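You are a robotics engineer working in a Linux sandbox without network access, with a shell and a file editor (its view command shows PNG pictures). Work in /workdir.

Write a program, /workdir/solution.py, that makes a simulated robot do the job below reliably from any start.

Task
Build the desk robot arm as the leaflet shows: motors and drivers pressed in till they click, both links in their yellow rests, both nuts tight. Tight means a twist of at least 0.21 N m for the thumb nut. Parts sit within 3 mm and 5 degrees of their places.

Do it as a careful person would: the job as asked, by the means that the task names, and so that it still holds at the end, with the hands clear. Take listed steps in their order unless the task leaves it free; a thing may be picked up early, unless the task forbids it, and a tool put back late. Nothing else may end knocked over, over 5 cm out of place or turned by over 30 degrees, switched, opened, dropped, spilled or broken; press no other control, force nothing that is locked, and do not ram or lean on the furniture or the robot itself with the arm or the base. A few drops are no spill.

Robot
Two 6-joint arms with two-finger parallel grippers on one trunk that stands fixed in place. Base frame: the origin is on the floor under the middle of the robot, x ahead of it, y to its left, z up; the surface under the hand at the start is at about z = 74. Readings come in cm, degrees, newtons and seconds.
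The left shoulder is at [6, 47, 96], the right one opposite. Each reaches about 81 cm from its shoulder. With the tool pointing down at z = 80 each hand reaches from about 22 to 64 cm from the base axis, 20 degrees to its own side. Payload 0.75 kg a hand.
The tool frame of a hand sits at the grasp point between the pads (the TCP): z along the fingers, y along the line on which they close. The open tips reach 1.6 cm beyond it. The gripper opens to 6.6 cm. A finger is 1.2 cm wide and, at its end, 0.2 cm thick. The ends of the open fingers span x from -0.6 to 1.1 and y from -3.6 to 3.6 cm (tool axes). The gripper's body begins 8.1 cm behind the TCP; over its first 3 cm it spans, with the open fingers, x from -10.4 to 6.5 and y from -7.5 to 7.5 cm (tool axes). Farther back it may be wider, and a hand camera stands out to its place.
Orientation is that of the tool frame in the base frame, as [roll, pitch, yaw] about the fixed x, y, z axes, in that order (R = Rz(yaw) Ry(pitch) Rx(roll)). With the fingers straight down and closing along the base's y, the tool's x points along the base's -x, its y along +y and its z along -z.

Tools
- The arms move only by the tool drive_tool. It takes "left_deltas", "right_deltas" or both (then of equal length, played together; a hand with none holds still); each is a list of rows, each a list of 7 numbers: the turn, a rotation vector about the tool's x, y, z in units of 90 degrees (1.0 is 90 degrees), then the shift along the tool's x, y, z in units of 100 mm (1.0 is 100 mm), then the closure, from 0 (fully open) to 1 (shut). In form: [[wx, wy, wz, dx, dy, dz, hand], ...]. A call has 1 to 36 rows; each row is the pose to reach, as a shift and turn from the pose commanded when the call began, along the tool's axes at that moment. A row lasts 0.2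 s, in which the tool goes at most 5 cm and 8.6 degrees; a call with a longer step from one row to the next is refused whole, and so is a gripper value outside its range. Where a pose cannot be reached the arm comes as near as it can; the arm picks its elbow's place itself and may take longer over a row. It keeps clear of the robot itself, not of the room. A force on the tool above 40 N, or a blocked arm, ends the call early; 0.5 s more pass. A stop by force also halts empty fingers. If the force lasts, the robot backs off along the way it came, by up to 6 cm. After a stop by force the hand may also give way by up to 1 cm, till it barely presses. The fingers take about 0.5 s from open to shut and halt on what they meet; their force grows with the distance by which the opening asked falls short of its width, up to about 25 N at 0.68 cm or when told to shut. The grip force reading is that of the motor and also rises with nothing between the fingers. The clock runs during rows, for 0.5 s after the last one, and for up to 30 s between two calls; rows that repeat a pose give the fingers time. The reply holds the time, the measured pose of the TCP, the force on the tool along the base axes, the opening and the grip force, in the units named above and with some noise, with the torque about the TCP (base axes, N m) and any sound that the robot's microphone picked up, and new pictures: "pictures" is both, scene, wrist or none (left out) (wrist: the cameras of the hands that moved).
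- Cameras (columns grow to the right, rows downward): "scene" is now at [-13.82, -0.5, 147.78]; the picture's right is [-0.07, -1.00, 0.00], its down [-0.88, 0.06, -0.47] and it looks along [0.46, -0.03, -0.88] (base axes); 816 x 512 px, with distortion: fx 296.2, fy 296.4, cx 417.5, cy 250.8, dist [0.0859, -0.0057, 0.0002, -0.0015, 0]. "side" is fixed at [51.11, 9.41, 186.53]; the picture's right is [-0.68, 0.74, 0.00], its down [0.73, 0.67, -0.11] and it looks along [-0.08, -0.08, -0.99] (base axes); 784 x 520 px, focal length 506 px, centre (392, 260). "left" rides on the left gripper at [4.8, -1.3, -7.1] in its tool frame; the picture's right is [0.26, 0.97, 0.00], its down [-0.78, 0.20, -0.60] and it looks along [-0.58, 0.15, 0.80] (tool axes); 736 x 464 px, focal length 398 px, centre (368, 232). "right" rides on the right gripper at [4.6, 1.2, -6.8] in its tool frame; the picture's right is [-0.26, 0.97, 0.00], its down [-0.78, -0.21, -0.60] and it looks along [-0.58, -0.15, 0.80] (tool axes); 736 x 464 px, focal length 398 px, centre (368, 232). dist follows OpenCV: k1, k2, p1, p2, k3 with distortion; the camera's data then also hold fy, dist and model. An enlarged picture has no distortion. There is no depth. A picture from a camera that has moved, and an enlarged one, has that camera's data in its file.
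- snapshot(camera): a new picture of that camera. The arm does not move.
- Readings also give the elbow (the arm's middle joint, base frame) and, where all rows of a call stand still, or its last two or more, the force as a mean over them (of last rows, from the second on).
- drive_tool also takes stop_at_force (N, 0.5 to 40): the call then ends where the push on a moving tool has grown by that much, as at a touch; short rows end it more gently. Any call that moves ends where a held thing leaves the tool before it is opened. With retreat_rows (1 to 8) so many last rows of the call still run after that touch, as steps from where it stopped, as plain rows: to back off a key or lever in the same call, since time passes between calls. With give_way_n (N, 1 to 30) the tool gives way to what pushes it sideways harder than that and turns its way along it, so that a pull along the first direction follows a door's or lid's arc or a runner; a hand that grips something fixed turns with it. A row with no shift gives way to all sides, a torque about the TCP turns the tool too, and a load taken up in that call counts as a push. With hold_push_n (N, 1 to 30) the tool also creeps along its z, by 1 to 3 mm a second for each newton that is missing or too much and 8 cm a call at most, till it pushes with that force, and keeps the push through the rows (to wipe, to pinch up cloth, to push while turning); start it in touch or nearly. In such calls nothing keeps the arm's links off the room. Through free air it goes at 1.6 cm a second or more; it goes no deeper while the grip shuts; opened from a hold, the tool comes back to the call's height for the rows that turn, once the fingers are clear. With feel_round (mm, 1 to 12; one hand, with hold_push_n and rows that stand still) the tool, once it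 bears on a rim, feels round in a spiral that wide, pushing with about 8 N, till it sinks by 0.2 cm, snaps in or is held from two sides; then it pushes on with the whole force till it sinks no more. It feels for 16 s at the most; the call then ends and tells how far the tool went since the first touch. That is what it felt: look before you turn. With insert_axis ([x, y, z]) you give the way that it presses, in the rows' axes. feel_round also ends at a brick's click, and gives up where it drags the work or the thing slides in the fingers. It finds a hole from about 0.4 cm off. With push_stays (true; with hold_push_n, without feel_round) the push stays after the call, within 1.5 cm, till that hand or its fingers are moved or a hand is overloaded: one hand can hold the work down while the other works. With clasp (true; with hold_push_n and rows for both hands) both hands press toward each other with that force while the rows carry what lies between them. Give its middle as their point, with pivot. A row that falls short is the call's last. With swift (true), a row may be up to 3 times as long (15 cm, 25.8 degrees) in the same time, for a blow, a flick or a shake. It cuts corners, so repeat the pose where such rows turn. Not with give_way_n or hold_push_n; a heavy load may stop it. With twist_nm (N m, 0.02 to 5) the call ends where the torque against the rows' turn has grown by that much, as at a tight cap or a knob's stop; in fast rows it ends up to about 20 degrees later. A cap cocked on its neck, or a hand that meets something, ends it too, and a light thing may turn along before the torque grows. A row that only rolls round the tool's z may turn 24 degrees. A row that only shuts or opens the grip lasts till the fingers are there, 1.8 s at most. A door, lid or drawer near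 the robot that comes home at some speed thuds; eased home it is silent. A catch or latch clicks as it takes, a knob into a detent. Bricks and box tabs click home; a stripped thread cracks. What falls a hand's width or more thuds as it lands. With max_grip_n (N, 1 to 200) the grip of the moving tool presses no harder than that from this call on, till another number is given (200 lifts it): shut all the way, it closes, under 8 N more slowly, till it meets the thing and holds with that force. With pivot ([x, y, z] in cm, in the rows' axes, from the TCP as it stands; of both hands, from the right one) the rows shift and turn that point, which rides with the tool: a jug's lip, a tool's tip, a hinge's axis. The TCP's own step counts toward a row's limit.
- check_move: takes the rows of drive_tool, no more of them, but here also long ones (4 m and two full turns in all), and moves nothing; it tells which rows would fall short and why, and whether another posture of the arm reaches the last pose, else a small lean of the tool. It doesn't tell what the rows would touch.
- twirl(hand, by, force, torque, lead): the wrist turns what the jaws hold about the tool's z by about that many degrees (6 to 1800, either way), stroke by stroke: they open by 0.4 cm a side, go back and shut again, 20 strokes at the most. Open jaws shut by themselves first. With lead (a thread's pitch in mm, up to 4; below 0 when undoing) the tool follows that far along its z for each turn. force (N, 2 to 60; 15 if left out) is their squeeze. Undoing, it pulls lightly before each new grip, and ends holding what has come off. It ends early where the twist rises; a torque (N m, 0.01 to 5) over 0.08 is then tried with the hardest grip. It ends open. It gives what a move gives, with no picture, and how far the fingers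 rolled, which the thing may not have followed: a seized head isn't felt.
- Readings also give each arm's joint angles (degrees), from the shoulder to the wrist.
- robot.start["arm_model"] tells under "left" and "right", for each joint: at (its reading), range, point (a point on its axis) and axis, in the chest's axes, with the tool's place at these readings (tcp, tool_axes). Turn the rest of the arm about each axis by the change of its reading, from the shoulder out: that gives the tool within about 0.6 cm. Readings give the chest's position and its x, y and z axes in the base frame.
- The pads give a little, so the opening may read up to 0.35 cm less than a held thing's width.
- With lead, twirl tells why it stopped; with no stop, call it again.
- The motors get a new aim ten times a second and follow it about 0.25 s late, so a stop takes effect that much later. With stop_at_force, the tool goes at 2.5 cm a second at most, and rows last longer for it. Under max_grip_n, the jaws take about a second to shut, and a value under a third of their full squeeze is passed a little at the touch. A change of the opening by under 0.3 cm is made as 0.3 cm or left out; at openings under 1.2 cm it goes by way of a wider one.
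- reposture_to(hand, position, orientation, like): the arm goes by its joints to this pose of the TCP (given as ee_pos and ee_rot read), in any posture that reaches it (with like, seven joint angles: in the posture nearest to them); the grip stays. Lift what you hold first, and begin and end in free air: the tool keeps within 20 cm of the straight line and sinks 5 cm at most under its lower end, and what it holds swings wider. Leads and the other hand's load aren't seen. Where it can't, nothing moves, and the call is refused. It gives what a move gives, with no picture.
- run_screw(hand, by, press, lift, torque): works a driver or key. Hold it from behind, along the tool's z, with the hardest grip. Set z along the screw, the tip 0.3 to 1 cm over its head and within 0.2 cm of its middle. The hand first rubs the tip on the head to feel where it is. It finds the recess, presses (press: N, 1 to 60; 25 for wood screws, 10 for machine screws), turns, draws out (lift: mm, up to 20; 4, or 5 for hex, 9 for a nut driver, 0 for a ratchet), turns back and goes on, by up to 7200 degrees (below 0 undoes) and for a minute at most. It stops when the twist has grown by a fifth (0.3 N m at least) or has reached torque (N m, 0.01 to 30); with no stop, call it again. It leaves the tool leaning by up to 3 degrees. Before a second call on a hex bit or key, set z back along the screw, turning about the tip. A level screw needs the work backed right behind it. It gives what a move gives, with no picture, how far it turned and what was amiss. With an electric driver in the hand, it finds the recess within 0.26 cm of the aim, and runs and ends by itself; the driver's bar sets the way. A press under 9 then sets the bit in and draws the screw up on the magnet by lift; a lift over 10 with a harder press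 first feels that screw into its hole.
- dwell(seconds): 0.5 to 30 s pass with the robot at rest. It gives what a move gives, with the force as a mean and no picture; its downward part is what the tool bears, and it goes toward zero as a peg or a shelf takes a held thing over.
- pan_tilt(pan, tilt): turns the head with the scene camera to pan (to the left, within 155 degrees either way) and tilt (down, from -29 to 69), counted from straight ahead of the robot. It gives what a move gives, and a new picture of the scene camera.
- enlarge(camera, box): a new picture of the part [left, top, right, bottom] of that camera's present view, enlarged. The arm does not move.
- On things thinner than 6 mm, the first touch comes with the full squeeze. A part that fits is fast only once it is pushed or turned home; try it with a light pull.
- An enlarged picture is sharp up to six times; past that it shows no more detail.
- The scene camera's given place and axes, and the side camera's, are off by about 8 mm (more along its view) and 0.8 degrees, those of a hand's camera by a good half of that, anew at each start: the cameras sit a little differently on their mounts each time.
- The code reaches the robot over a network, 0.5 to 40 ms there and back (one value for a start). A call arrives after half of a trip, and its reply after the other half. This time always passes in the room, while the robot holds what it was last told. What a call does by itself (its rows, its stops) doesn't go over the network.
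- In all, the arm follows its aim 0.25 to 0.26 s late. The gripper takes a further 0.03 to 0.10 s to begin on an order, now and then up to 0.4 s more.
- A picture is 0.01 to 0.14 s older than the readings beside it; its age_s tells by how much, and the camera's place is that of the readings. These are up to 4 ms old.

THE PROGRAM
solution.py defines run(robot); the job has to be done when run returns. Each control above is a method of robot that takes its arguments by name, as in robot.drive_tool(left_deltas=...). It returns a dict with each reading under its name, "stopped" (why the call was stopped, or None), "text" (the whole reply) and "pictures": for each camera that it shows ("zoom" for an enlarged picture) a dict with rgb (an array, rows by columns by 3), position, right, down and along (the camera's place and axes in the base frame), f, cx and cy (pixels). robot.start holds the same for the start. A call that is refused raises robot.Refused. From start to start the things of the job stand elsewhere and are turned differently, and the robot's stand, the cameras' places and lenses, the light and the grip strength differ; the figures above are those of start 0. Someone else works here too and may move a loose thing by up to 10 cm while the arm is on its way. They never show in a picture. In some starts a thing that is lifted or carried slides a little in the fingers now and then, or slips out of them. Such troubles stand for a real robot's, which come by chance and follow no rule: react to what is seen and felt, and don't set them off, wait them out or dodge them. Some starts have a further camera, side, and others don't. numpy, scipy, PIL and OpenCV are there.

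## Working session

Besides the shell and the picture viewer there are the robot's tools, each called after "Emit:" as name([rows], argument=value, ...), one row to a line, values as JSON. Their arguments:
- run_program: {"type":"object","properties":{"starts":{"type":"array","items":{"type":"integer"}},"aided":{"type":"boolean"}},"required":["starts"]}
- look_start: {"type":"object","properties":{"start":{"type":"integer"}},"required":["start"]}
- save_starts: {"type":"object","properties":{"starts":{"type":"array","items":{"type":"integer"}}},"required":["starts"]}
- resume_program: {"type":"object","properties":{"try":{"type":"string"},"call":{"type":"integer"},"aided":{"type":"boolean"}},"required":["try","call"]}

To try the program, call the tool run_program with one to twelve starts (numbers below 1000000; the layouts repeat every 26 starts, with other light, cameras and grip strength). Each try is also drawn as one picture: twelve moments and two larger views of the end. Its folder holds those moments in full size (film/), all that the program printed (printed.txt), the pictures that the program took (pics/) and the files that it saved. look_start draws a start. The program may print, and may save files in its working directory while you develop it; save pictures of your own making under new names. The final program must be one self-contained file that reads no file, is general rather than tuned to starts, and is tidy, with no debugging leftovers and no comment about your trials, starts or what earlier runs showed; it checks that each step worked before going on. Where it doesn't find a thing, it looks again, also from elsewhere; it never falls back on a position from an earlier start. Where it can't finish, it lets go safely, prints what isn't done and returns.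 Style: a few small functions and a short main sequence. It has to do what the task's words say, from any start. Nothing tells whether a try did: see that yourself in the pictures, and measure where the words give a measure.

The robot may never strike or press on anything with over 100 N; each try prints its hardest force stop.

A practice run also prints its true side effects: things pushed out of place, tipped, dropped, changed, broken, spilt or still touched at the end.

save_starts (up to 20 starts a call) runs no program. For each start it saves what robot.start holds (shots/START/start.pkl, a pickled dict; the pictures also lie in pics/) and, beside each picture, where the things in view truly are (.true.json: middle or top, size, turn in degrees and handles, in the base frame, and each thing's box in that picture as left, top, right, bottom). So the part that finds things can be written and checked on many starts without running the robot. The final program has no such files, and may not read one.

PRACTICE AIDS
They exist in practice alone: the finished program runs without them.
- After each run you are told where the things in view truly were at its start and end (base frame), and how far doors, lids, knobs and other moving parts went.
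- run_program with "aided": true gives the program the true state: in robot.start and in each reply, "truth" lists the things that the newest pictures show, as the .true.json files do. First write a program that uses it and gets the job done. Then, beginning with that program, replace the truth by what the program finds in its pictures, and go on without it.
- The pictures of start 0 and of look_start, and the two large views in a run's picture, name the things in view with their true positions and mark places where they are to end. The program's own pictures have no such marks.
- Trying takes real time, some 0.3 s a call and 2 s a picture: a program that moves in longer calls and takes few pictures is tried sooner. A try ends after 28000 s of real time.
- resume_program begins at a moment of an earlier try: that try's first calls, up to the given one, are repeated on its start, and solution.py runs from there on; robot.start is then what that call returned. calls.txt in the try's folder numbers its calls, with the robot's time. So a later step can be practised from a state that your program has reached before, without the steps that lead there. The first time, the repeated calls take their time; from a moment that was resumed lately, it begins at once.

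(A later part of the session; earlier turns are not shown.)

```bash
cd /workdir; cat src/a_geom.py src/c_models.py
```

```text
from collections import namedtuple
from contextlib import suppress
from functools import cache
from itertools import product

import cv2
import numpy as np
from scipy.optimize import least_squares
from scipy.spatial import ConvexHull
from scipy.spatial.transform import Rotation

RAD = np.pi / 180
X, Y, UP = np.eye(3)
DOWN = np.diag([-1.0, 1.0, -1.0])
TABLE = 74.0


def turn(axis, degrees):
    return cv2.Rodrigues(np.asarray(axis, float) * degrees * RAD)[0]


def pose(place=(0, 0, 0), yaw=0.0, axes=None):
    T = np.eye(4)
    T[:3, :3] = turn(UP, yaw) if axes is None else axes
    T[:3, 3] = place
    return T


def inv(T):
    return pose(-T[:3, :3].T @ T[:3, 3], axes=T[:3, :3].T)


def apply(T, points):
    return np.asarray(points, float) @ T[:3, :3].T + T[:3, 3]


def twist(v):
    """The pose for a shift v[:3] (cm) and a rotation vector v[3:] (radians)."""
    return pose(v[:3], axes=cv2.Rodrigues(np.array(v[3:], float))[0])


def untwist(T):
    return np.r_[T[:3, 3], Rotation.from_matrix(T[:3, :3]).as_rotvec()]


def unit(v):
    v = np.asarray(v, float)
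    return v / np.maximum(np.linalg.norm(v, axis=-1, keepdims=True), 1e-9)


def wrap(angle, period=360.0):
    return (angle + period / 2) % period - period / 2


def yaw_of(T):
    return np.degrees(np.arctan2(T[1, 0], T[0, 0]))


def lean_of(T):
    return np.degrees(np.arccos(np.clip(T[2, 2], -1, 1)))


def level(T, height=TABLE):
    return pose((*T[:2, 3], height), yaw_of(T))


def ring(r, z, n=24, at=(0, 0), start=0.0):
    a = np.radians(start + np.arange(n) * 360 / n)
    return np.c_[at[0] + r * np.cos(a), at[1] + r * np.sin(a), np.full(n, z)]


def rect(x, y, z, at=(0, 0)):
    return np.array([[at[0] + i * x / 2, at[1] + j * y / 2, z] for i, j in ((1, 1), (-1, 1), (-1, -1), (1, -1))])
# ---------------------------------------------------------------- the kit and the hand (cm)

def socket(x, y, low, high, wall):
    shape = Shape()
    for a, b in zip(rect(x, y, low), np.roll(rect(x, y, low), 1, 0)):
        outer = np.array([a, b])
        inner = outer - np.sign(outer) * [wall, wall, 0]
        shape.lump(outer, inner, outer + UP * (high - low), inner + UP * (high - low - 0.25))
    shape.loop(rect(x, y, high), 0.4)
    return shape


def rest(height):
    shape = Shape()
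    shape.loop(rect(1.2, 4.39, -0.545), 0.45)
    shape.lump(rect(1.2, 4.39, -0.545), rect(1.2, 4.39, 0))
    shape.lump(rect(1.0, 1.2, 1.5 - height), rect(1.0, 1.2, -0.545))
    for i in (-1, 1):
        shape.line((0.6 * i, -1.85, 0), (0.6 * i, 1.85, 0), 8)
        shape.line((-0.6, 2.195 * i, 0.86), (0.6, 2.195 * i, 0.86), 3)
        shape.lump(rect(1.2, 0.35, 0, (0, 2.02 * i)), rect(1.2, 0.15, 0.86, (0, 2.12 * i)))
        for j in (-1, 1):
            shape.line((0.6 * j, 2.195 * i, -0.545), (0.6 * j, 2.195 * i, 0.86), 3)
    return shape


def base_shape():
    shape, post, cup = Shape(), (-8.49, -3.0), (11.36, -2.5)
    shape.loop(rect(28.79, 12.79, 0.877), 0.7, 0.605)
    shape.lump(rect(30, 14, 0.1), rect(30, 14, 1.12), rect(29.27, 13.27, 1.48))
    shape.loop(rect(9.51, 3.96, 1.56, (1.38, -4.6)), 0.45)
    shape.circle(1.835, 3.92, 40, post)
    shape.circle(1.865, 1.48, 30, post)
    shape.sides(1.865, 1.48, 3.92, 6, post)
    shape.drum(1.835, 1.48, 3.92, post)
    shape.sides(0.49, 3.92, 8.08, 10, post)
    shape.drum(0.49, 3.92, 8.08, post)
    shape.drum(0.38, 8.08, 9.3, post)
    shape.circle(0.3, 9.4, 12, post)
    shape.join(socket(3.5, 3.5, 1.48, 1.98, 0.27), pose((-12.11, -3.0, 0)))
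    shape.loop(rect(2.96, 2.96, 1.73, (-12.11, -3.0)), 0.4)
    for x in (-1.21, 3.97):
        shape.join(socket(2.28, 2.87, 1.56, 2.23, 0.3), pose((x, -4.6, 0)))
        shape.loop(rect(2.28, 2.87, 1.56, (x, -4.6)), 0.45)
        shape.loop(rect(1.68, 2.27, 1.56, (x, -4.6)), 0.45)
    for r, z in ((1.75, 1.83), (1.75, 1.48), (1.33, 1.48)):
        shape.circle(r, z, 24, cup)
    outer, inner = ring(1.75, 1.48, 12, cup), ring(1.33, 1.48, 12, cup)
    for i in range(12):
        wall = np.array([outer[i], outer[i - 1], inner[i], inner[i - 1]])
        shape.lump(wall, wall + 0.35 * UP)
    shape.join(rest(4.85), pose((0.88, 2.29, 4.85), 30))
    return shape.join(rest(8.38), pose((8.37, -0.88, 8.38), -30))


def fingers(opening):
    """The two fingers in the tool frame."""
    shape = Shape()
    sections = ((1.62, 0.795, -0.205, 0, 0.165), (-2.5, 1.625, -1.695, 0.415, 1.985),
                (-3.4, 2.6, -2.1, 0.5, 2.45), (-6, 2.9, -3, 0.7, 2.7))
    for side in (1, -1):
        tip, middle, knee, root = (np.array([[x, side * (opening / 2 + y), z] for x, y in
                                             ((front, inner), (back, inner), (back, outer), (front, outer))])
                                   for z, front, back, inner, outer in sections)
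        shape.line(tip[0], tip[1], 8)
        shape.line(tip[0], tip[3], 2)
        shape.line(tip[1], middle[1], 16)
        shape.line(tip[3], middle[3], 16)
        shape.lump(tip, middle)
        shape.lump(middle, knee, root)
    return shape


def turned(circles, drums):
    """A round part from its rims (radius, height) and its drums (radius, from, to; a cone with a top radius)."""
    shape = Shape()
    for r, z in circles:
        shape.circle(r, z, int(14 + 16 * r))
    for r, low, high, *top in drums:
        shape.drum(r, low, high, (0, 0), *top)
        if not top:
            shape.sides(r, low, high, int(2 + 3 * (high - low)))
    return shape


def gear(teeth, root, tip, hub, top, bore):
    shape = turned([(hub - 0.05, top), (bore, top), (hub, 0.8), (bore, 0)], [(hub, 0.8, top)])
    shape.drum(tip, 0, 0.8)
    for k in range(teeth):
        left, right = (apply(pose(yaw=k * 360 / teeth), np.c_[np.linspace(root, tip, 3), side * np.array([0.165, 0.145, 0.06]), [0.8] * 3])
                       for side in (-1, 1))
        for a, b, c in (left, right):
            shape.line(a, b, 1)
            shape.line(b, c, 1)
            shape.line(c, c - 0.8 * UP, 1)
            shape.line(a - 0.8 * UP, b - 0.8 * UP, 1)
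        shape.line(left[2] - 0.8 * UP, right[2] - 0.8 * UP, 1)
    return shape


def motor(top):
    shape = turned([(1.1, top + 0.22), (0.17, top + 1.7)], [(0.25, top + 0.3, top + 1.6)])
    shape.drum(1.05, top, top + 0.22)
    shape.lump(rect(2.72, 2.72, 0.05), rect(2.72, 2.72, top - 0.05))
    for side, z in ((2.7, top - 0.06), (2.77, top - 0.51), (2.73, 0.55), (2.79, 0.11)):
        shape.loop(rect(side, side, z), 0.4)
    for x, y, _ in rect(2.32, 2.32, 0):
        shape.sides(0.23, 0.7, top - 0.7, 4, (x, y))
    return shape


def driver():
    shape = Shape()
    for x, y, low, high in ((1.6, 2.2, 0.02, 0.85), (1.8, 2.4, 0.85, 0.95), (1.4, 1.79, 0.95, 2.38)):
        shape.lump(rect(x, y, low), rect(x, y, high))
    shape.loop(rect(1.59, 2.2, 0.02), 0.25)
    shape.loop(rect(1.83, 2.43, 0.91), 0.2)
    for x in np.arange(-2, 3) * 0.313:
        shape.loop(rect(0.155, 1.786, 2.38, (x, 0)), 0.45)
        for corner in rect(0.155, 1.786, 1.34, (x, 0)):
            shape.line(corner, corner + UP, 1)
    return shape


def link(length):
    """A link with its hexagon at the origin and its other end on the x axis."""
    shape, arc = Shape(), ring(1, 0, 28, start=90)[:15]
    for z in (0.01, 1.36):
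        for side, x in ((1, 0), (-1, length)):
            shape.add(side * 1.78 * arc + (x, 0, z), np.cross(UP, arc))
            shape.line((0, side * 1.78, z), (length, side * 1.78, z), 26)
    shape.lump(*(side * 1.78 * arc + (x, 0, z) for side, x in ((1, 0), (-1, length)) for z in (0, 1.36)))
    shape.loop(ring(1.13, 2.1, 6), 0.3)
    shape.loop(ring(1.13, 1.38, 6), 0.4)
    shape.lump(ring(1.13, 2.1, 6), ring(1.13, 1.38, 6))
    shape.circle(0.52, 2.1, 18)
    return shape


def upper_link():
    post = turned([(1.5, 2.75), (1.59, 1.4), (0.3, 8.0)], [(1.59, 1.4, 2.72), (0.49, 2.75, 6.7), (0.39, 6.8, 7.9)])
    shape = link(12).join(post, pose((12, 0, 0)))
    shape.loop(rect(2.97, 2.97, 1.66, (8.39, 0)), 0.4)
    return shape.join(socket(3.44, 3.44, 1.4, 1.88, 0.25), pose((8.39, 0, 0)))


def forearm():
    shape = link(11)
    shape.circle(0.84, 1.4, 26, (11, 0))
    return shape


def block():
    shape = Shape()
    shape.loop(rect(5, 5, 3.1), 0.5)
    shape.loop(rect(5, 5, 0), 0.5)
    shape.lump(rect(5, 5, 0), rect(5, 5, 3.1))
    for corner in rect(5, 5, 0):
        shape.line(corner, corner + 3.1 * UP, 5)
    return shape


def slab(x, y, z):
    shape = Shape()
    shape.lump(rect(x, y, 0), rect(x, y, z))
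    return shape


def leaflet():
    """The leaflet, leaning back from the middle of its foot."""
    shape, slope = Shape(), pose(axes=turn(Y, -60))
    shape.loop(apply(slope, rect(30, 42.3, 0.2, (15, 0))), 0.6)
    shape.lump(apply(slope, rect(7, 42.3, 0, (3.5, 0))), apply(slope, rect(7, 42.3, 0.3, (3.5, 0))))
    for x in np.arange(8.5, 30, 3):
        shape.lump(apply(slope, rect(3, 42.2, 0, (x, 0))), apply(slope, rect(3, 42.2, 0.3, (x, 0))))
    return shape


def hand_body():
    """Points all through the boxes that make up the hand behind its fingers."""
    boxes = ((-3.5, 3.5, 8, -7.7, -13), (-4.5, 4.5, 5, -13, -24), (2.8, 7.2, 3.2, -6, -12.5), (-10.9, -2.9, 4, -8.1, -17.5))
    return np.vstack([np.mgrid[back:front:6j, -side:side:(1.3 * side + 1) * 1j, near:far:4j].reshape(3, -1).T
                      for back, front, side, near, far in boxes])


# Hue, saturation and brightness, from and to, in a picture in which the table is a grey of brightness 1.
WHITE, DARK = [((-30, 0, 1.14), (330, 0.28, 9))], [((-30, 0, 0), (330, 0.35, 0.68))]
RED, ORANGE, WOOD, BRASS, GREEN, BLUE, PURPLE = ([((low, 0.35, 0.15), (high, 1, 9))] for low, high in
                                                 ((-15, 11), (11, 28), (20, 35), (32, 55), (110, 175), (200, 240), (255, 300)))

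# period: the turn after which a thing looks the same. A grip's frame lies between the fingertips, which close along its y.
LEANS = (0, 8, -8, 16, -16, 22, -24, 28, -32, 34, 40, 46)
Kind = namedtuple("Kind", "name shape colours period grips leans fall", defaults=((), LEANS, None))
Grip = namedtuple("Grip", "frame width fine swing", defaults=(0,))


def across(width, height, x=0.0, yaws=(0,), fine=True):
    """Grips on a thing; only the fine ones will do for putting it in."""
    return [Grip(pose((x, 0, height), yaw), width, fine) for yaw in yaws]


BASE = Kind("base", base_shape(), DARK, 360)
LEAFLET = Kind("leaflet", leaflet(), WHITE + DARK, 70)
BLOCK = Kind("block", block(), WOOD, 90, across(5, 2.3, -1.7), (24, 30, 36, 42, 48))
UPPER_LINK = Kind("upper link", upper_link(), ORANGE, 360,
                  across(3.56, 0.35, 1.2, (0, 180)) + across(3.56, 0.35, 4.6, (0, 180), False)
                  + across(3.18, 1.7, 12, range(0, 360, 30), False))
FOREARM = Kind("forearm link", forearm(), WHITE, 360,
               across(3.56, 0.35, 1.5, (0, 180)) + across(3.56, 0.35, 8, (0, 180), False) + across(1.96, 1.55, 0, (60, 120, 240, 300)))
LARGE_GEAR = Kind("large gear", gear(24, 2.15, 2.6, 1.39, 1.8, 0.58), WHITE, 15, across(2.78, 1.0))
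SMALL_GEAR = Kind("small gear", gear(12, 0.95, 1.4, 0.69, 1.7, 0.28), BLUE, 30, across(1.38, 1.0))
TALL_MOTOR = Kind("tall motor", motor(4.6), DARK, 90, across(2.8, 2.6) + across(3.8, 2.6, 0, (45,), False))
SHORT_MOTOR = Kind("short motor", motor(3.2), DARK, 90, across(2.8, 1.6) + across(3.8, 1.6, 0, (45,), False))
DRIVER = Kind("driver", driver(), PURPLE, 180, across(1.8, 1.25) + across(1.4, 1.25, 0, (90,)))
BEARING = Kind("bearing", turned([(1.24, 0.9), (0.78, 0.9), (0.54, 0.86), (1.48, 0.84), (1.48, 0.06)],
                                 [(1.48, 0.05, 0.88)]), DARK, 15, across(2.96, 0.3))
CUP = Kind("cup", turned([(1.29, 0.03), (0.89, 1.3), (0.88, 2.29), (0.54, 2.4)],
                         [(1.28, 0, 0.85, 0.7), (0.89, 1.3, 2.38)]), GREEN, 15, across(1.75, 1.55))
BUSH = Kind("bush", turned([(0.47, 0), (0.77, 0.04), (1.18, 1.43), (1.14, 2.38), (0.47, 2.4)],
                           [(0.79, 0, 1.43), (1.18, 1.43, 2.38)]), RED, 15, across(2.36, 1.7))
NUT = Kind("nut", turned([(0.48, 0), (0.77, 0), (0.8, 0.53), (1.41, 0.55), (1.32, 1.6), (0.51, 1.6)],
                         [(0.8, 0, 0.5), (1.41, 0.55, 1.55)]), BRASS, 15, across(2.8, 0.75, -0.3))
KNOB = turned([(0.98, 10.11), (0.98, 11.59)], [(0.98, 10.11, 11.55)])
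ROD = Kind("rod", turned([(0.4, 0.1)], [(0.4, 0.1, 10.11)]).join(KNOB, pose()), DARK, 15, across(1.92, 10.5), (0, 8, -8, 16, -16))
HANDLES = ((Kind("pedestal", None, None, 15, across(3.7, 2.1, 0.2), range(20, 65, 4)), pose((-8.49, -3, 0))),
           (Kind("rest", None, None, 180, across(4.4, 6.9) + across(1.2, 6.9, 0, (90,)), range(20, 70, 4)), pose((8.37, -0.88, 0), -30)))

# A part that has fallen over by an angle. It is stood up by quarter turns about the point that lies this far (middle) up its axis.
Fall = namedtuple("Fall", "kind angle middle yaw")
SWINGS = {90: -40, -90: 50}  # the hand's turn for this, and the lean with which it begins


def resting(fall):
    """The pose of the fallen part on the table, with its top toward x and its middle over the origin."""
    T = pose(axes=turn(Y, fall.angle) @ turn(UP, fall.yaw)) @ pose(-fall.middle * UP)
    return pose(-UP * apply(T, np.vstack(fall.kind.shape.lumps))[:, 2].min()) @ T


def grip_height(fall):
    return max(apply(resting(fall), fall.middle * UP)[2] - 0.55, 0.5)


def fallen(kind, angle, width, middle, yaw=0):
    """A fallen part as a kind of its own."""
    fall = Fall(kind, angle, middle, yaw)
    grips = [Grip(pose(UP * grip_height(fall), facing), width, False, swing) for facing, swing in ((0, 0), (180, 0), (0, 90), (180, -90))]
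    return Kind(kind.name, Shape().join(kind.shape, resting(fall)), kind.colours, kind.period if angle == 180 else 360, grips, LEANS, fall)


FALLEN = (fallen(NUT, 90, 2.8, 1.05), fallen(NUT, 180, 2.8, 1.05), fallen(BUSH, 90, 2.36, 1.9), fallen(BUSH, 180, 2.36, 1.9),
          fallen(SMALL_GEAR, 90, 2.75, 0.4), fallen(SMALL_GEAR, 128, 2.75, 0.4), fallen(SMALL_GEAR, 180, 2.75, 0.4),
          fallen(LARGE_GEAR, 180, 5.15, 0.4), fallen(CUP, 100, 1.75, 1.8), fallen(BEARING, 90, 2.96, 0.45),
          fallen(DRIVER, 96, 1.8, 1.7), fallen(DRIVER, 98, 1.4, 1.7, 90), fallen(DRIVER, 180, 2.2, 0.45),
          fallen(TALL_MOTOR, 90, 2.8, 3.0), fallen(SHORT_MOTOR, 90, 2.8, 2.0), fallen(ROD, 87, 1.92, 10.8))

# A seat lies on the base or on the part of an earlier step. Its part meets it this high (entry) above its place.
Step = namedtuple("Step", "kind parent seat entry")
STEPS = {
    "cup": Step(CUP, "base", pose((11.36, -2.5, 1.5)), 0.4),
    "first driver": Step(DRIVER, "base", pose((-1.21, -4.6, 1.56)), 0.7),
    "second driver": Step(DRIVER, "base", pose((3.97, -4.6, 1.56)), 0.7),
    "shoulder bearing": Step(BEARING, "base", pose((-8.49, -3, 3.92)), 5.5),
    "tall motor": Step(TALL_MOTOR, "base", pose((-12.11, -3, 1.5)), 0.5),
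    "upper link": Step(UPPER_LINK, "base", pose((-8.49, -3, 4.83), 30), 4.6),
    "shoulder small gear": Step(SMALL_GEAR, "tall motor", pose((0, 0, 4.8), 15), 1.5),
    "shoulder large gear": Step(LARGE_GEAR, "upper link", pose((0, 0, 1.4)), 3.2),
    "shoulder nut": Step(NUT, "upper link", pose((0, 0, 3.2)), 1.4),
    "elbow bearing": Step(BEARING, "upper link", pose((12, 0, 2.73)), 5.3),
    "short motor": Step(SHORT_MOTOR, "upper link", pose((8.39, 0, 1.4)), 0.5),
    "forearm link": Step(FOREARM, "upper link", pose((12, 0, 3.6), -60), 4.4),
    "elbow small gear": Step(SMALL_GEAR, "short motor", pose((0, 0, 3.4), 15), 1.5),
    "elbow large gear": Step(LARGE_GEAR, "forearm link", pose((0, 0, 1.4)), 3.0),
    "elbow nut": Step(NUT, "forearm link", pose((0, 0, 3.2)), 1.2),
    "bush": Step(BUSH, "forearm link", pose((11, 0, 0)), 1.4),
    "rod": Step(ROD, "bush", pose((0, 0, -6)), 8.4),
}
```

```bash
cd /workdir; cat src/g_plan.py src/h_bench.py
```

```text
# ---------------------------------------------------------------- planning

class Terrain:
    """The heights of all that stands on the table, widened by four margins."""

    MARGINS = (0.2, 0.4, 0.8, 2.4)

    def __init__(self, shape):
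        heights = np.full((500, 800), TABLE, np.float32)
        for lump in sorted(shape.lumps, key=lambda lump: lump[:, 2].max()):
            cv2.fillConvexPoly(heights, cv2.convexHull(self.cells(lump)[:, ::-1].copy()), float(lump[:, 2].max()))
        discs = [cv2.getStructuringElement(cv2.MORPH_ELLIPSE, (round(10 * margin) + 1,) * 2) for margin in self.MARGINS]
        self.maps = np.array([cv2.dilate(heights, disc) + 0.6 * margin for disc, margin in zip(discs, self.MARGINS)])

    def cells(self, points):
        return np.clip(5 * points[:, :2] + (0.5, 400.5), 0, (499, 799)).astype(np.int32)

    def gaps(self, points, margins=3):
        row, column = self.cells(points).T
        return points[:, 2] - self.maps[np.minimum(margins, 3), row, column]


def outposts(shape, n=90):
    """Points on the corners, edges and faces of a shape."""
    return np.vstack([np.r_[lump, scatter(lump, n, 1.2 / len(lump))] for lump in shape.lumps])


@cache
def hand_points(opening):
    """Points on the hand, and for each the number of the margin that it has to keep."""
    points = np.r_[outposts(fingers(opening)), hand_body()]
    return points, np.digitize(-points[:, 2], (1.0, 5.9))


def forearm_points(arm, T):
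    q = arm.inverse(T)
    wrist, back = T[:3, 3] - arm.hand * T[:3, 2], -(turn(UP, q[0]) @ turn(Y, q[1] + q[2]))[:, 2]
    return wrist + np.arange(0, 24, 1.5)[:, None] * back - 3.5 * UP


def grasp_of(grip, lean):
    """The tool's pose in the frame of the thing that it holds."""
    return grip.frame @ upright(UP * 0.5 * abs(np.sin(lean * RAD)), 0, lean) @ pose((-0.3, 0, -1.62))


BACK = pose((0, 0, -5))
Hold = namedtuple("Hold", "cost arm grip lean pose")


def holds(terrain, arm, kind, T, spare, rise=1.5, spin=0, least=0):
    """All ways in which the arm can hold the thing at T, open by spare, back away, and raise or spin it, with the least leeway."""
    for grip in kind.grips:
        points, margins = hand_points(min(grip.width + spare, 6.6))
        for lean, yaw in product(kind.leans, np.arange(0, 360, kind.period)):
            alike, grasp = T @ pose(yaw=yaw), grasp_of(grip, lean)
            tool = alike @ grasp
            if arm.leeway(tool) < least:
                continue
            near = [tool, tool @ pose((0, 0, -2))] + [alike @ pose(yaw=turned) @ grasp for turned in (-spin, spin) if spin]
            near += [alike @ grasp_of(grip, lean + part * grip.swing) for part in (1 / 3, 2 / 3, 1) if grip.swing]
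            leeway = min(map(arm.leeway, near + [tool @ BACK, pose(UP * rise) @ tool]))
            if leeway < least or terrain.gaps(forearm_points(arm, tool)).min() < 0:
                continue
            if all(terrain.gaps(apply(P, points), margins).min() > 0 for P in near):
                crowding = np.clip(-terrain.gaps(apply(tool, points), margins + 1), 0, 1).sum()
                askew = abs(wrap(yaw_of(alike @ grip.frame) - bearing_to(arm, T[:3, 3])))
                strain = max(8 - leeway, 0) + max(45 - arm.inverse(tool)[2], 0) / 7
                yield Hold(abs(lean) / 4 + strain + min(crowding / 2, 12) + askew / 40 + 2 * (not grip.fine), arm, grip, lean, alike)


def cheapest(options):
    """The best of these holds for each arm, grip and lean."""
    ranked = sorted(options, key=lambda hold: -hold.cost)
    return {(hold.arm.side, id(hold.grip), hold.lean): hold for hold in ranked}


def pair(takes, gives):
    """The cost of the best way to take a thing and give it up in one and the same hold, and these two holds."""
    return min(((takes[key].cost + gives[key].cost, takes[key], gives[key]) for key in takes.keys() & gives.keys()),
               key=lambda found: found[0], default=(np.inf, None, None))


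def travel(arm, terrain, goal):
    """Go to the goal over all that lies between, no higher than needed."""
    points = hand_points(arm.opening)[0]
    if arm.load:
        points = np.r_[points, apply(arm.load.pose, outposts(arm.load.kind.shape))]
    path = [arm.tool] + arm.sweep(arm.tool, goal, 2.2 if arm.load else 3.0)
    needs = np.array([-terrain.gaps(np.r_[apply(T, points), forearm_points(arm, T)]).min() for T in path])
    apart = np.maximum(abs(np.arange(len(path))[:, None] - np.arange(len(path))) - 1, 0)
    lifts = np.maximum((needs - 1.2 * apart).max(1), 0)
    path = [arm.within_reach(pose(UP * lift) @ T) for T, lift in zip(path, lifts)]
    if lifts[0] > 0.1:
        arm.move(path[0])
    arm.follow(path[1:])
    if lifts[-1] > 0.1:
        arm.move(goal, 1.2)
# ---------------------------------------------------------------- what the robot knows

Load = namedtuple("Load", "kind grip pose")
SEARCH_ORDER = (UPPER_LINK, FOREARM, BUSH, CUP, NUT, DRIVER, SMALL_GEAR, LARGE_GEAR, TALL_MOTOR, SHORT_MOTOR, BEARING)


class Bench:
    """The arms, the base with the parts built onto it (in its own frame), and the other things on the table."""

    def __init__(self, robot):
        self.robot = robot
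        self.arms = [Arm(robot, side) for side in ("left", "right")]
        self.base = self.eye = self.table = self.block_back = None
        self.built, self.things, self.bases, self.sightings = {}, [], [], []
        self.doubtful = set()

    def seat(self, name):
        step = STEPS[name]
        return self.base @ self.built.get(step.parent, np.eye(4)) @ step.seat

    def lying(self, kind):
        return [thing for thing in self.things if thing.kind.name == kind.name]

    def assembly(self, root="base"):
        """The shape of all that is built, in the frame of root. Only root and what rides on it keep their edges."""
        back, riders = inv(self.built.get(root, np.eye(4))), {root}
        shape = Shape().join(BASE.shape, back, root == "base")
        for name, T in self.built.items():
            riders |= {name} if STEPS[name].parent in riders else set()
            shape.join(STEPS[name].kind.shape, back @ T, name in riders)
        return shape

    def terrain(self, without=()):
        shape = Shape().join(slab(18.5, 130, 9.5), pose((9.25, 0, TABLE)))
        if self.base is not None:
            shape.join(self.assembly(), self.base, edges=False)
        for kind, T in self.things:
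            if kind not in without:
                shape.join(kind.shape, T, edges=False)
        return Terrain(shape)

    def park(self, *arms):
        for arm in arms:
            side = np.sign(arm.shoulder[1])
            goal = upright((30, 52 * side, 104), 12 * side)
            if arm.miss(goal) > 5:
                travel(arm, self.terrain(), goal)

    def clear_for(self, arm):
        self.park(*(other for other in self.arms if other is not arm))

    def survey(self, trusted=False):
        """Find everything with the head camera. Where the base's pose is trusted, it corrects that camera's."""
        self.park(*self.arms)
        view = overview(self.robot)
        view.camera = view.camera if self.eye is None else self.eye
        colours, outline = read_table(view)
        seen = search(view, colours, outline, BASE._replace(shape=self.assembly()), [] if self.base is None else [self.base])
        if seen is None:
            raise Mishap("the base is not to be seen")
        self.base = self.base if trusted else view.lowered(seen)
        view.camera = self.base @ inv(seen) @ view.camera
        self.eye = view.camera if trusted else self.eye
        self.table, self.things = on_table(view, outline)[:, :2].astype(np.float32), []
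        self.find_missing(view, colours, outline)

    def missing(self, kind):
        wanted = [LEAFLET, BLOCK] + [step.kind for name, step in STEPS.items() if name not in self.built]
        return sum(other is kind for other in wanted) - len(self.lying(kind))

    def add(self, view, thing):
        self.things.append(thing)
        view.cover(thing.kind.shape, thing.pose, 3)

    def find_missing(self, view, colours, outline):
        """Find in this view what is not yet known. Kinds of which one may have fallen get a close look."""
        view.cover(self.assembly(), self.base, 3)
        for kind, T in self.things:
            view.cover(kind.shape, T, 3)
        doubtful = [kind for kind in (*SEARCH_ORDER, ROD) if kind.name in self.doubtful and any(state.fall for state in attitudes(kind))]
        for kind in (LEAFLET, BLOCK, *SEARCH_ORDER):
            for _ in range(self.missing(kind) * (kind not in doubtful)):
                T = search(view, colours, outline, kind)
                if T is not None:
                    self.add(view, Thing(kind, T))
                    if kind is BLOCK and self.missing(ROD):
                        self.add(view, Thing(ROD, T @ pose(0.4 * UP)))
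        for kind in doubtful:
            self.look_closely(kind, patches(view, colours, outline, kind))
        note("survey", self.base[:2, 3], yaw_of(self.base), [k.name for k in SEARCH_ORDER + (LEAFLET, BLOCK) if self.missing(k)])  # DBG

    def look_closely(self, kind, spots):
        for spot in spots:
            if self.missing(kind) or any(thing.kind is ROD for thing in self.lying(kind)):
                arm = min(self.arms, key=lambda arm: np.linalg.norm(spot - arm.shoulder))
                self.clear_for(arm)
                arm.grip(6.6)
                travel(arm, self.terrain(), viewpoint(arm, spot, 0, 0, 21))
                thing = identify(arm.look(), kind, spot)
                if thing and all(np.linalg.norm(thing.pose[:3, 3] - other.pose[:3, 3]) > 1.5 for other in self.lying(kind)):
                    self.things = [other for other in self.things if not other.kind is kind is ROD] + [thing]
        if not self.missing(kind) and not any(thing.kind.fall for thing in self.lying(kind)):
            self.doubtful.discard(kind.name)

    def look_around(self, kind):
        """Search for a thing that the head does not see, with the hands' cameras and from several sides."""
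        for (spot, roll), arm in product((((60, 33), -35), ((55, 12), 0), ((45, 40), 50)), self.arms[::-1]):
            if not self.lying(kind):
                side = np.sign(arm.shoulder[1])
                self.clear_for(arm)
                travel(arm, self.terrain(), viewpoint(arm, np.array([spot[0], spot[1] * side, TABLE]), roll * side, 0, 32))
                view = arm.look()
                self.find_missing(view, *read_table(view))

    def sight(self, view, part="base"):
        """Correct the base's pose from a hand's view. Gives the pose in which that view shows a part on it."""
        shape = self.assembly()
        guesses = self.base, view.lowered(slide(view, shape, self.base, 24)[1])
        fit = max((refine([view], shape, level(T), (0.5, 0.5, 0.02, 0.1, 0.1, 2), reaches=(5, 3, 2, 2)) for T in guesses),
                  key=lambda fit: fit.share)
        note("  base", fit.share, fit.count, untwist(inv(level(self.base)) @ fit.pose)[:3])  # DBG
        if fit.share < 0.33:
            raise Mishap("the base is not where it was")
        self.base = fit.pose
        if part == "base":
            return self.base
        fit = refine([view], self.assembly(part), self.base @ self.built[part], (0.05, 0.05, 0.02, 0.1, 0.1, 0.5), reaches=(5, 3, 2, 2))
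        note("  part", part, fit.share, fit.count, untwist(inv(self.base @ self.built[part]) @ fit.pose) * [1, 1, 1, 57, 57, 57])  # DBG
        return fit.pose if fit.share > 0.35 else self.base @ self.built[part]
```

```bash
cd /workdir; cat src/i_hands.py
```

```text
# ---------------------------------------------------------------- taking and setting down

def take(bench, thing, hold):
    """Look at the thing on the way in, grip it and lift it clear."""
    arm, kind, grasp, T = hold.arm, thing.kind, grasp_of(hold.grip, hold.lean), hold.pose
    note("take", kind.name, arm.side, hold.lean, T[:2, 3])  # DBG
    shape = KNOB if kind is ROD else kind.shape
    bench.clear_for(arm)
    arm.grip(hold.grip.width + 2.2)
    travel(arm, bench.terrain(), T @ grasp @ BACK)
    for reach, onward in ((40, pose((0, 0, -2))), (16, np.eye(4))):
        view = arm.look()
        fit = refine([view], shape, slide(view, shape, T, reach)[1], lying_spread(kind), level(T, hold.pose[2, 3]))
        note("  seen", fit.share, fit.count, untwist(inv(T) @ fit.pose) * [1, 1, 1, 57, 57, 57]); keep(view, kind.shape, fit.pose)  # DBG
        if fit.share < 0.45:
            raise Mishap(f"the {kind.name} is not where it was")
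        T = level(fit.pose, fit.pose[2, 3])
        arm.move(T @ grasp @ onward, 1.0)
    arm.settle(T @ grasp)
    arm.grip(0)
    if abs(arm.opening - hold.grip.width + 0.1) > 0.5:
        raise Mishap(f"the fingers did not close on the {kind.name} as they should")
    held = inv(arm.tool) @ T
    arm.load = Load(kind, hold.grip, pose(-Y * (held @ hold.grip.frame)[1, 3]) @ held)
    bench.things = [other for other in bench.things if other is not thing and not (kind is BLOCK and other.kind is ROD)]
    arm.move(pose(UP * clearing(kind)) @ arm.tool, 0.8)


def clearing(kind):
    """How far a thing has to rise to be free of what it stands in."""
    return 3.6 if kind is ROD else 1.2


def sight_load(arm):
    """Find how the held thing sits in the fingers. The view comes back with that thing covered."""
    kind, grip, held = arm.load
    view, shape = arm.look(), Shape().join(kind.shape, inv(grip.frame))
    guess = arm.tool @ held @ grip.frame
    starts = [slide(view, shape, guess @ pose(axes=turn(Y, tilt)), 30)[1]
              for tilt in (-30, -21, -14, -9, -6, -4, -2, 0, 2, 4, 6, 9, 14, 21, 30)]
    fit = max((refine([view], shape, T, (0.3, 0.05, 0.2, 0.7, 10, 2), guess, (6, 4, 3, 2, 2)) for T in [guess] + starts),
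              key=lambda fit: fit.share * np.sqrt(fit.count) / (1 + np.linalg.norm(untwist(inv(guess) @ fit.pose) * np.repeat([0.3, 1], 3))))
    note("  load", fit.share, fit.count, untwist(inv(guess) @ fit.pose) * [1, 1, 1, 57, 57, 57]); keep(view, shape, fit.pose)  # DBG
    if fit.share > 0.4:
        arm.load = Load(kind, grip, inv(arm.tool) @ fit.pose @ inv(grip.frame))
    view.cover(kind.shape, arm.tool @ arm.load.pose)
    return view


def let_go(arm):
    """Ease off, open the fingers and back away. Gives the pose in which the thing was left."""
    arm.press(4)
    load, arm.load = arm.load, None
    T = arm.tool @ load.pose
    arm.grip(load.grip.width + 1.0)
    arm.move(arm.tool @ pose((0, 0, -2)), 0.7)
    arm.move(arm.tool @ pose((0, 0, -3)))
    return T


def set_down(bench, arm, T):
    kind = arm.load.kind
    travel(arm, bench.terrain(), pose(UP * (clearing(kind) + 0.3)) @ T @ inv(arm.load.pose))
    sight_load(arm)
    arm.move(pose(-0.15 * UP) @ T @ inv(arm.load.pose), 0.5, touching=True)
    bench.things.append(Thing(kind, level(let_go(arm), T[2, 3])))


def crowds(points, shape, T, gap):
    """Whether one of the points comes within gap of the shape."""
    local = apply(inv(T), points)
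    return any(((local @ faces[:, :3].T + faces[:, 3]).max(1) < gap).any() for faces in shape.faces)


def free_poses(bench, terrain, kind, spot, swept):
    """The poses, about this spot, in which the thing would lie on the table well away from all else."""
    points = outposts(kind.shape, 30)
    middle = (points.min(0) + points.max(0)) / 2 * [1, 1, 0]
    for yaw in np.arange(0, kind.period, 30):
        T = pose(spot, yaw) @ pose(-middle)
        around = apply(T, points + unit((points - middle) * [1, 1, 0])) * [1, 1, 0] + (TABLE + 1.5) * UP
        inside = min(cv2.pointPolygonTest(bench.table, tuple(map(float, p[:2])), True) for p in around[::4])
        if inside > 2 and terrain.gaps(around).min() > 0 and not crowds(swept, kind.shape, T, 3):
            yield T


def ways_to_take(terrain, arms, thing, least=0, among=None):
    """The best holds on a thing; if asked, only those whose arm, grip and lean are among the given ones."""
    kinds = [(arm, thing.kind) for arm in arms] if among is None else [
        (hold.arm, thing.kind._replace(grips=[hold.grip], leans=[hold.lean])) for hold in among.values()]
    return cheapest(hold for arm, kind in kinds for hold in holds(terrain, arm, kind, thing.pose, 2.2, clearing(thing.kind), 0, least))


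def plan_shift(bench, thing, onward=None, swept=np.zeros((0, 3))):
    """The cost and the two holds for moving the thing to a free spot: off the swept points, and handy for an onward hold."""
    terrain, best, tried = bench.terrain(without=[ROD] * (thing.kind is BLOCK)), (np.inf, None, None), 0
    takes = ways_to_take(terrain, bench.arms, thing)
    takers, givers = ({hold.arm for hold in options.values()} for options in (takes, onward or takes))

    def remoteness(spot):
        return sum(max(min(np.linalg.norm((spot - arm.shoulder)[:2]) for arm in arms) - near, 0)
                   for arms, near in ((takers, 62 if thing.kind is BLOCK else 52), (givers, 52))) + 0.1 * np.linalg.norm(spot - thing.pose[:3, 3])

    for spot in sorted(np.mgrid[27:63:3, -57:58:3, TABLE:TABLE + 1].reshape(3, -1).T, key=remoteness) if takes else ():
        for T in free_poses(bench, terrain, thing.kind, spot, swept):
            laid = Thing(thing.kind, T)
            again = ways_to_take(terrain, givers, Thing(ROD, T @ pose(0.4 * UP)) if thing.kind is BLOCK and onward else laid, 4, onward)
            cost, first, second = pair(takes, ways_to_take(terrain, takers, laid, 2, takes) if again else {})
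            cost += pair(again, onward or again)[0] + 0.05 * np.linalg.norm(spot - thing.pose[:3, 3])
            best = min(best, (cost, first, second), key=lambda found: found[0])
            tried += min(30 / thing.kind.period, 1)
        if tried > (12 if best[1] else 80):
            break
    return best


def carry(bench, thing, hold, deliver):
    """Take the thing and deliver it. If that fails with the thing still in hand, it goes back where it was."""
    arm = hold.arm
    try:
        take(bench, thing, hold)
        deliver()
    except Mishap:
        bench.doubtful.add(thing.kind.name)
        if arm.load and arm.opening > arm.load.grip.width - 0.7:
            set_down(bench, arm, hold.pose)
        raise


def shift(bench, thing, first, second):
    note("shift to", second.pose[:2, 3])  # DBG
    carry(bench, thing, first, lambda: set_down(bench, first.arm, second.pose))


def stand_up(bench, hold):
    """Turn the fallen part that is in the hand upright, a quarter turn at a time, on the spot."""
    arm, (kind, grip, held) = hold.arm, hold.arm.load
    T, swing = level(arm.tool @ held), np.linspace(0, grip.swing, 7)
    for angle in range(kind.fall.angle - 90, -45, -90):
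        fall = kind.fall._replace(angle=angle)
        placed = T @ resting(fall) @ inv(resting(kind.fall))
        arm.move(pose(UP * 1.5) @ arm.tool, 1.2)
        arm.move(pose(UP * 1.5) @ placed @ inv(arm.load.pose))
        arm.move(pose(-0.15 * UP) @ placed @ inv(arm.load.pose), 0.5, touching=True)
        note("  turned", angle, untwist(inv(placed) @ arm.tool @ arm.load.pose) * [1, 1, 1, 57, 57, 57])  # DBG
        if angle > 45:
            arm.load, grip = None, grip._replace(frame=level(grip.frame, grip_height(fall)))
            arm.grip(grip.width + 0.8)
            arm.follow([T @ grasp_of(grip, hold.lean + part) for part in swing[::-1]])
            arm.settle(T @ grasp_of(grip, hold.lean))
            arm.grip(0)
            arm.load = Load(kind, kind.grips[2 + (grip.swing < 0)], inv(arm.tool) @ placed)
    let_go(arm)
    bench.doubtful.add(kind.name)
    bench.survey()


# ---------------------------------------------------------------- drawing the base within reach

def drag_hold(bench, terrain, arm, handle, path):
    """The hold on a handle of the base that gets farthest along the path: how far, the grip, and the tool's pose on the base."""
    options = []
    for hold in holds(terrain, arm, handle[0], bench.base @ handle[1], 2.0):
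        grasp = inv(bench.base) @ hold.pose @ grasp_of(hold.grip, hold.lean)
        reach = next((i for i, T in enumerate(path) if arm.leeway(T @ grasp) < 0), len(path))
        options.append((hold.cost + 2 * hold.grip.width - reach, reach, arm, hold.grip, grasp))
    return min(options, key=lambda option: option[0], default=(0, 0))[1:]


def plan_drag(bench, goal):
    """The base's path and the holds for it: one for each arm, or at first one alone on the end that is out of reach."""
    terrain, path = bench.terrain(without=SEARCH_ORDER + FALLEN), bench.arms[0].line(bench.base, goal, 0.5)
    handles = sorted(HANDLES, key=lambda handle: -(bench.base @ handle[1])[1, 3])
    team = [drag_hold(bench, terrain, arm, handle, path) for arm, handle in zip(bench.arms, handles)]
    weak = int(team[1][0] < team[0][0])
    if team[weak][0] < min(4, len(path)):
        path = path[:16]
        team = [drag_hold(bench, terrain, bench.arms[1 - weak], handles[weak], path)]
    if team[0][0] == 0:
        raise Mishap("the base is out of reach")
    return path[:min(member[0] for member in team)], [member[1:] for member in team]


def swept_points(bench, path, team):
    points = np.vstack([np.mgrid[-15:15.1:1.5, -7:7.1:1.4, 1:2].reshape(3, -1).T]
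                       + [apply(grasp @ back, hand_points(6)[0][::2]) for _, _, grasp in team for back in (np.eye(4), BACK)])
    return np.vstack([apply(T, points) for T in [bench.base, *path[::-3]]])


def drag(bench, path, team):
    for arm, grip, grasp in team:
        arm.grip(grip.width + 2.0)
        travel(arm, bench.terrain(), bench.base @ grasp @ BACK)
        with suppress(Mishap):
            bench.sight(arm.look())
        arm.move(bench.base @ grasp, 1.2)
        arm.settle(bench.base @ grasp)
        arm.grip(0)
        if arm.opening < 0.5:
            raise Mishap("the fingers did not close on the base")
    arms = [member[0] for member in team]
    for first in range(0, len(path), 16):
        plans = [arm.rows([pose(-0.2 * UP) @ T @ grasp for T in path[first:first + 16]]) for arm, _, grasp in team]
        n = max(len(rows) for rows, _ in plans)
        deltas = {arm.side + "_deltas": rows + rows[-1:] * (n - len(rows)) for arm, (rows, _) in zip(arms, plans)}
        reply = bench.robot.drive_tool(**deltas, pictures="none")
        for arm, (_, aim) in zip(arms, plans):
            arm.read(reply)
            arm.slack, arm.lead = np.zeros((2, 6)) if reply["stopped"] else (arm.slack, aim - arm.joints)
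        note("  drag", [(reply[a.side + "_wrist_force"], a.opening) for a in arms], reply["stopped"])  # DBG
        if reply["stopped"]:
            break
    arm, _, grasp = max(team, key=lambda member: member[0].opening - member[1].width)
    bench.base = level(arm.tool @ inv(grasp))
    for arm in arms:
        arm.press(0)
    for arm, grip, _ in team:
        arm.grip(grip.width + 2.0)
        arm.move(arm.tool @ BACK, 1.2)


def draw_near(bench):
    """Clear the way and draw the base to where both arms can work on it from above."""
    way = np.sign(yaw_of(bench.base))
    for _ in range(20):
        goal = pose((max(36, bench.table[:, 0].min() + 8.5), -7 - 5 * way, TABLE), 90 * way)
        if np.linalg.norm(bench.base[:2, 3] - goal[:2, 3]) < 2 and abs(yaw_of(inv(goal) @ bench.base)) < 8:
            return
        path, team = plan_drag(bench, goal)
        swept = swept_points(bench, bench.arms[0].line(bench.base, goal, 0.5), team)
        in_way = [thing for thing in bench.things if thing.kind in SEARCH_ORDER + FALLEN and crowds(swept, thing.kind.shape, thing.pose, 1.5)]
        for thing in in_way:
            cost, first, second = plan_shift(bench, thing, swept=swept)
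            if first:
                shift(bench, thing, first, second)
                break
        else:
            note("drag", len(path), [(a.side, g.width) for a, g, _ in team], len(in_way))  # DBG
            bench.park(*bench.arms)
            drag(bench, path, team)
            bench.survey()
    raise Mishap("the base does not come near")
```

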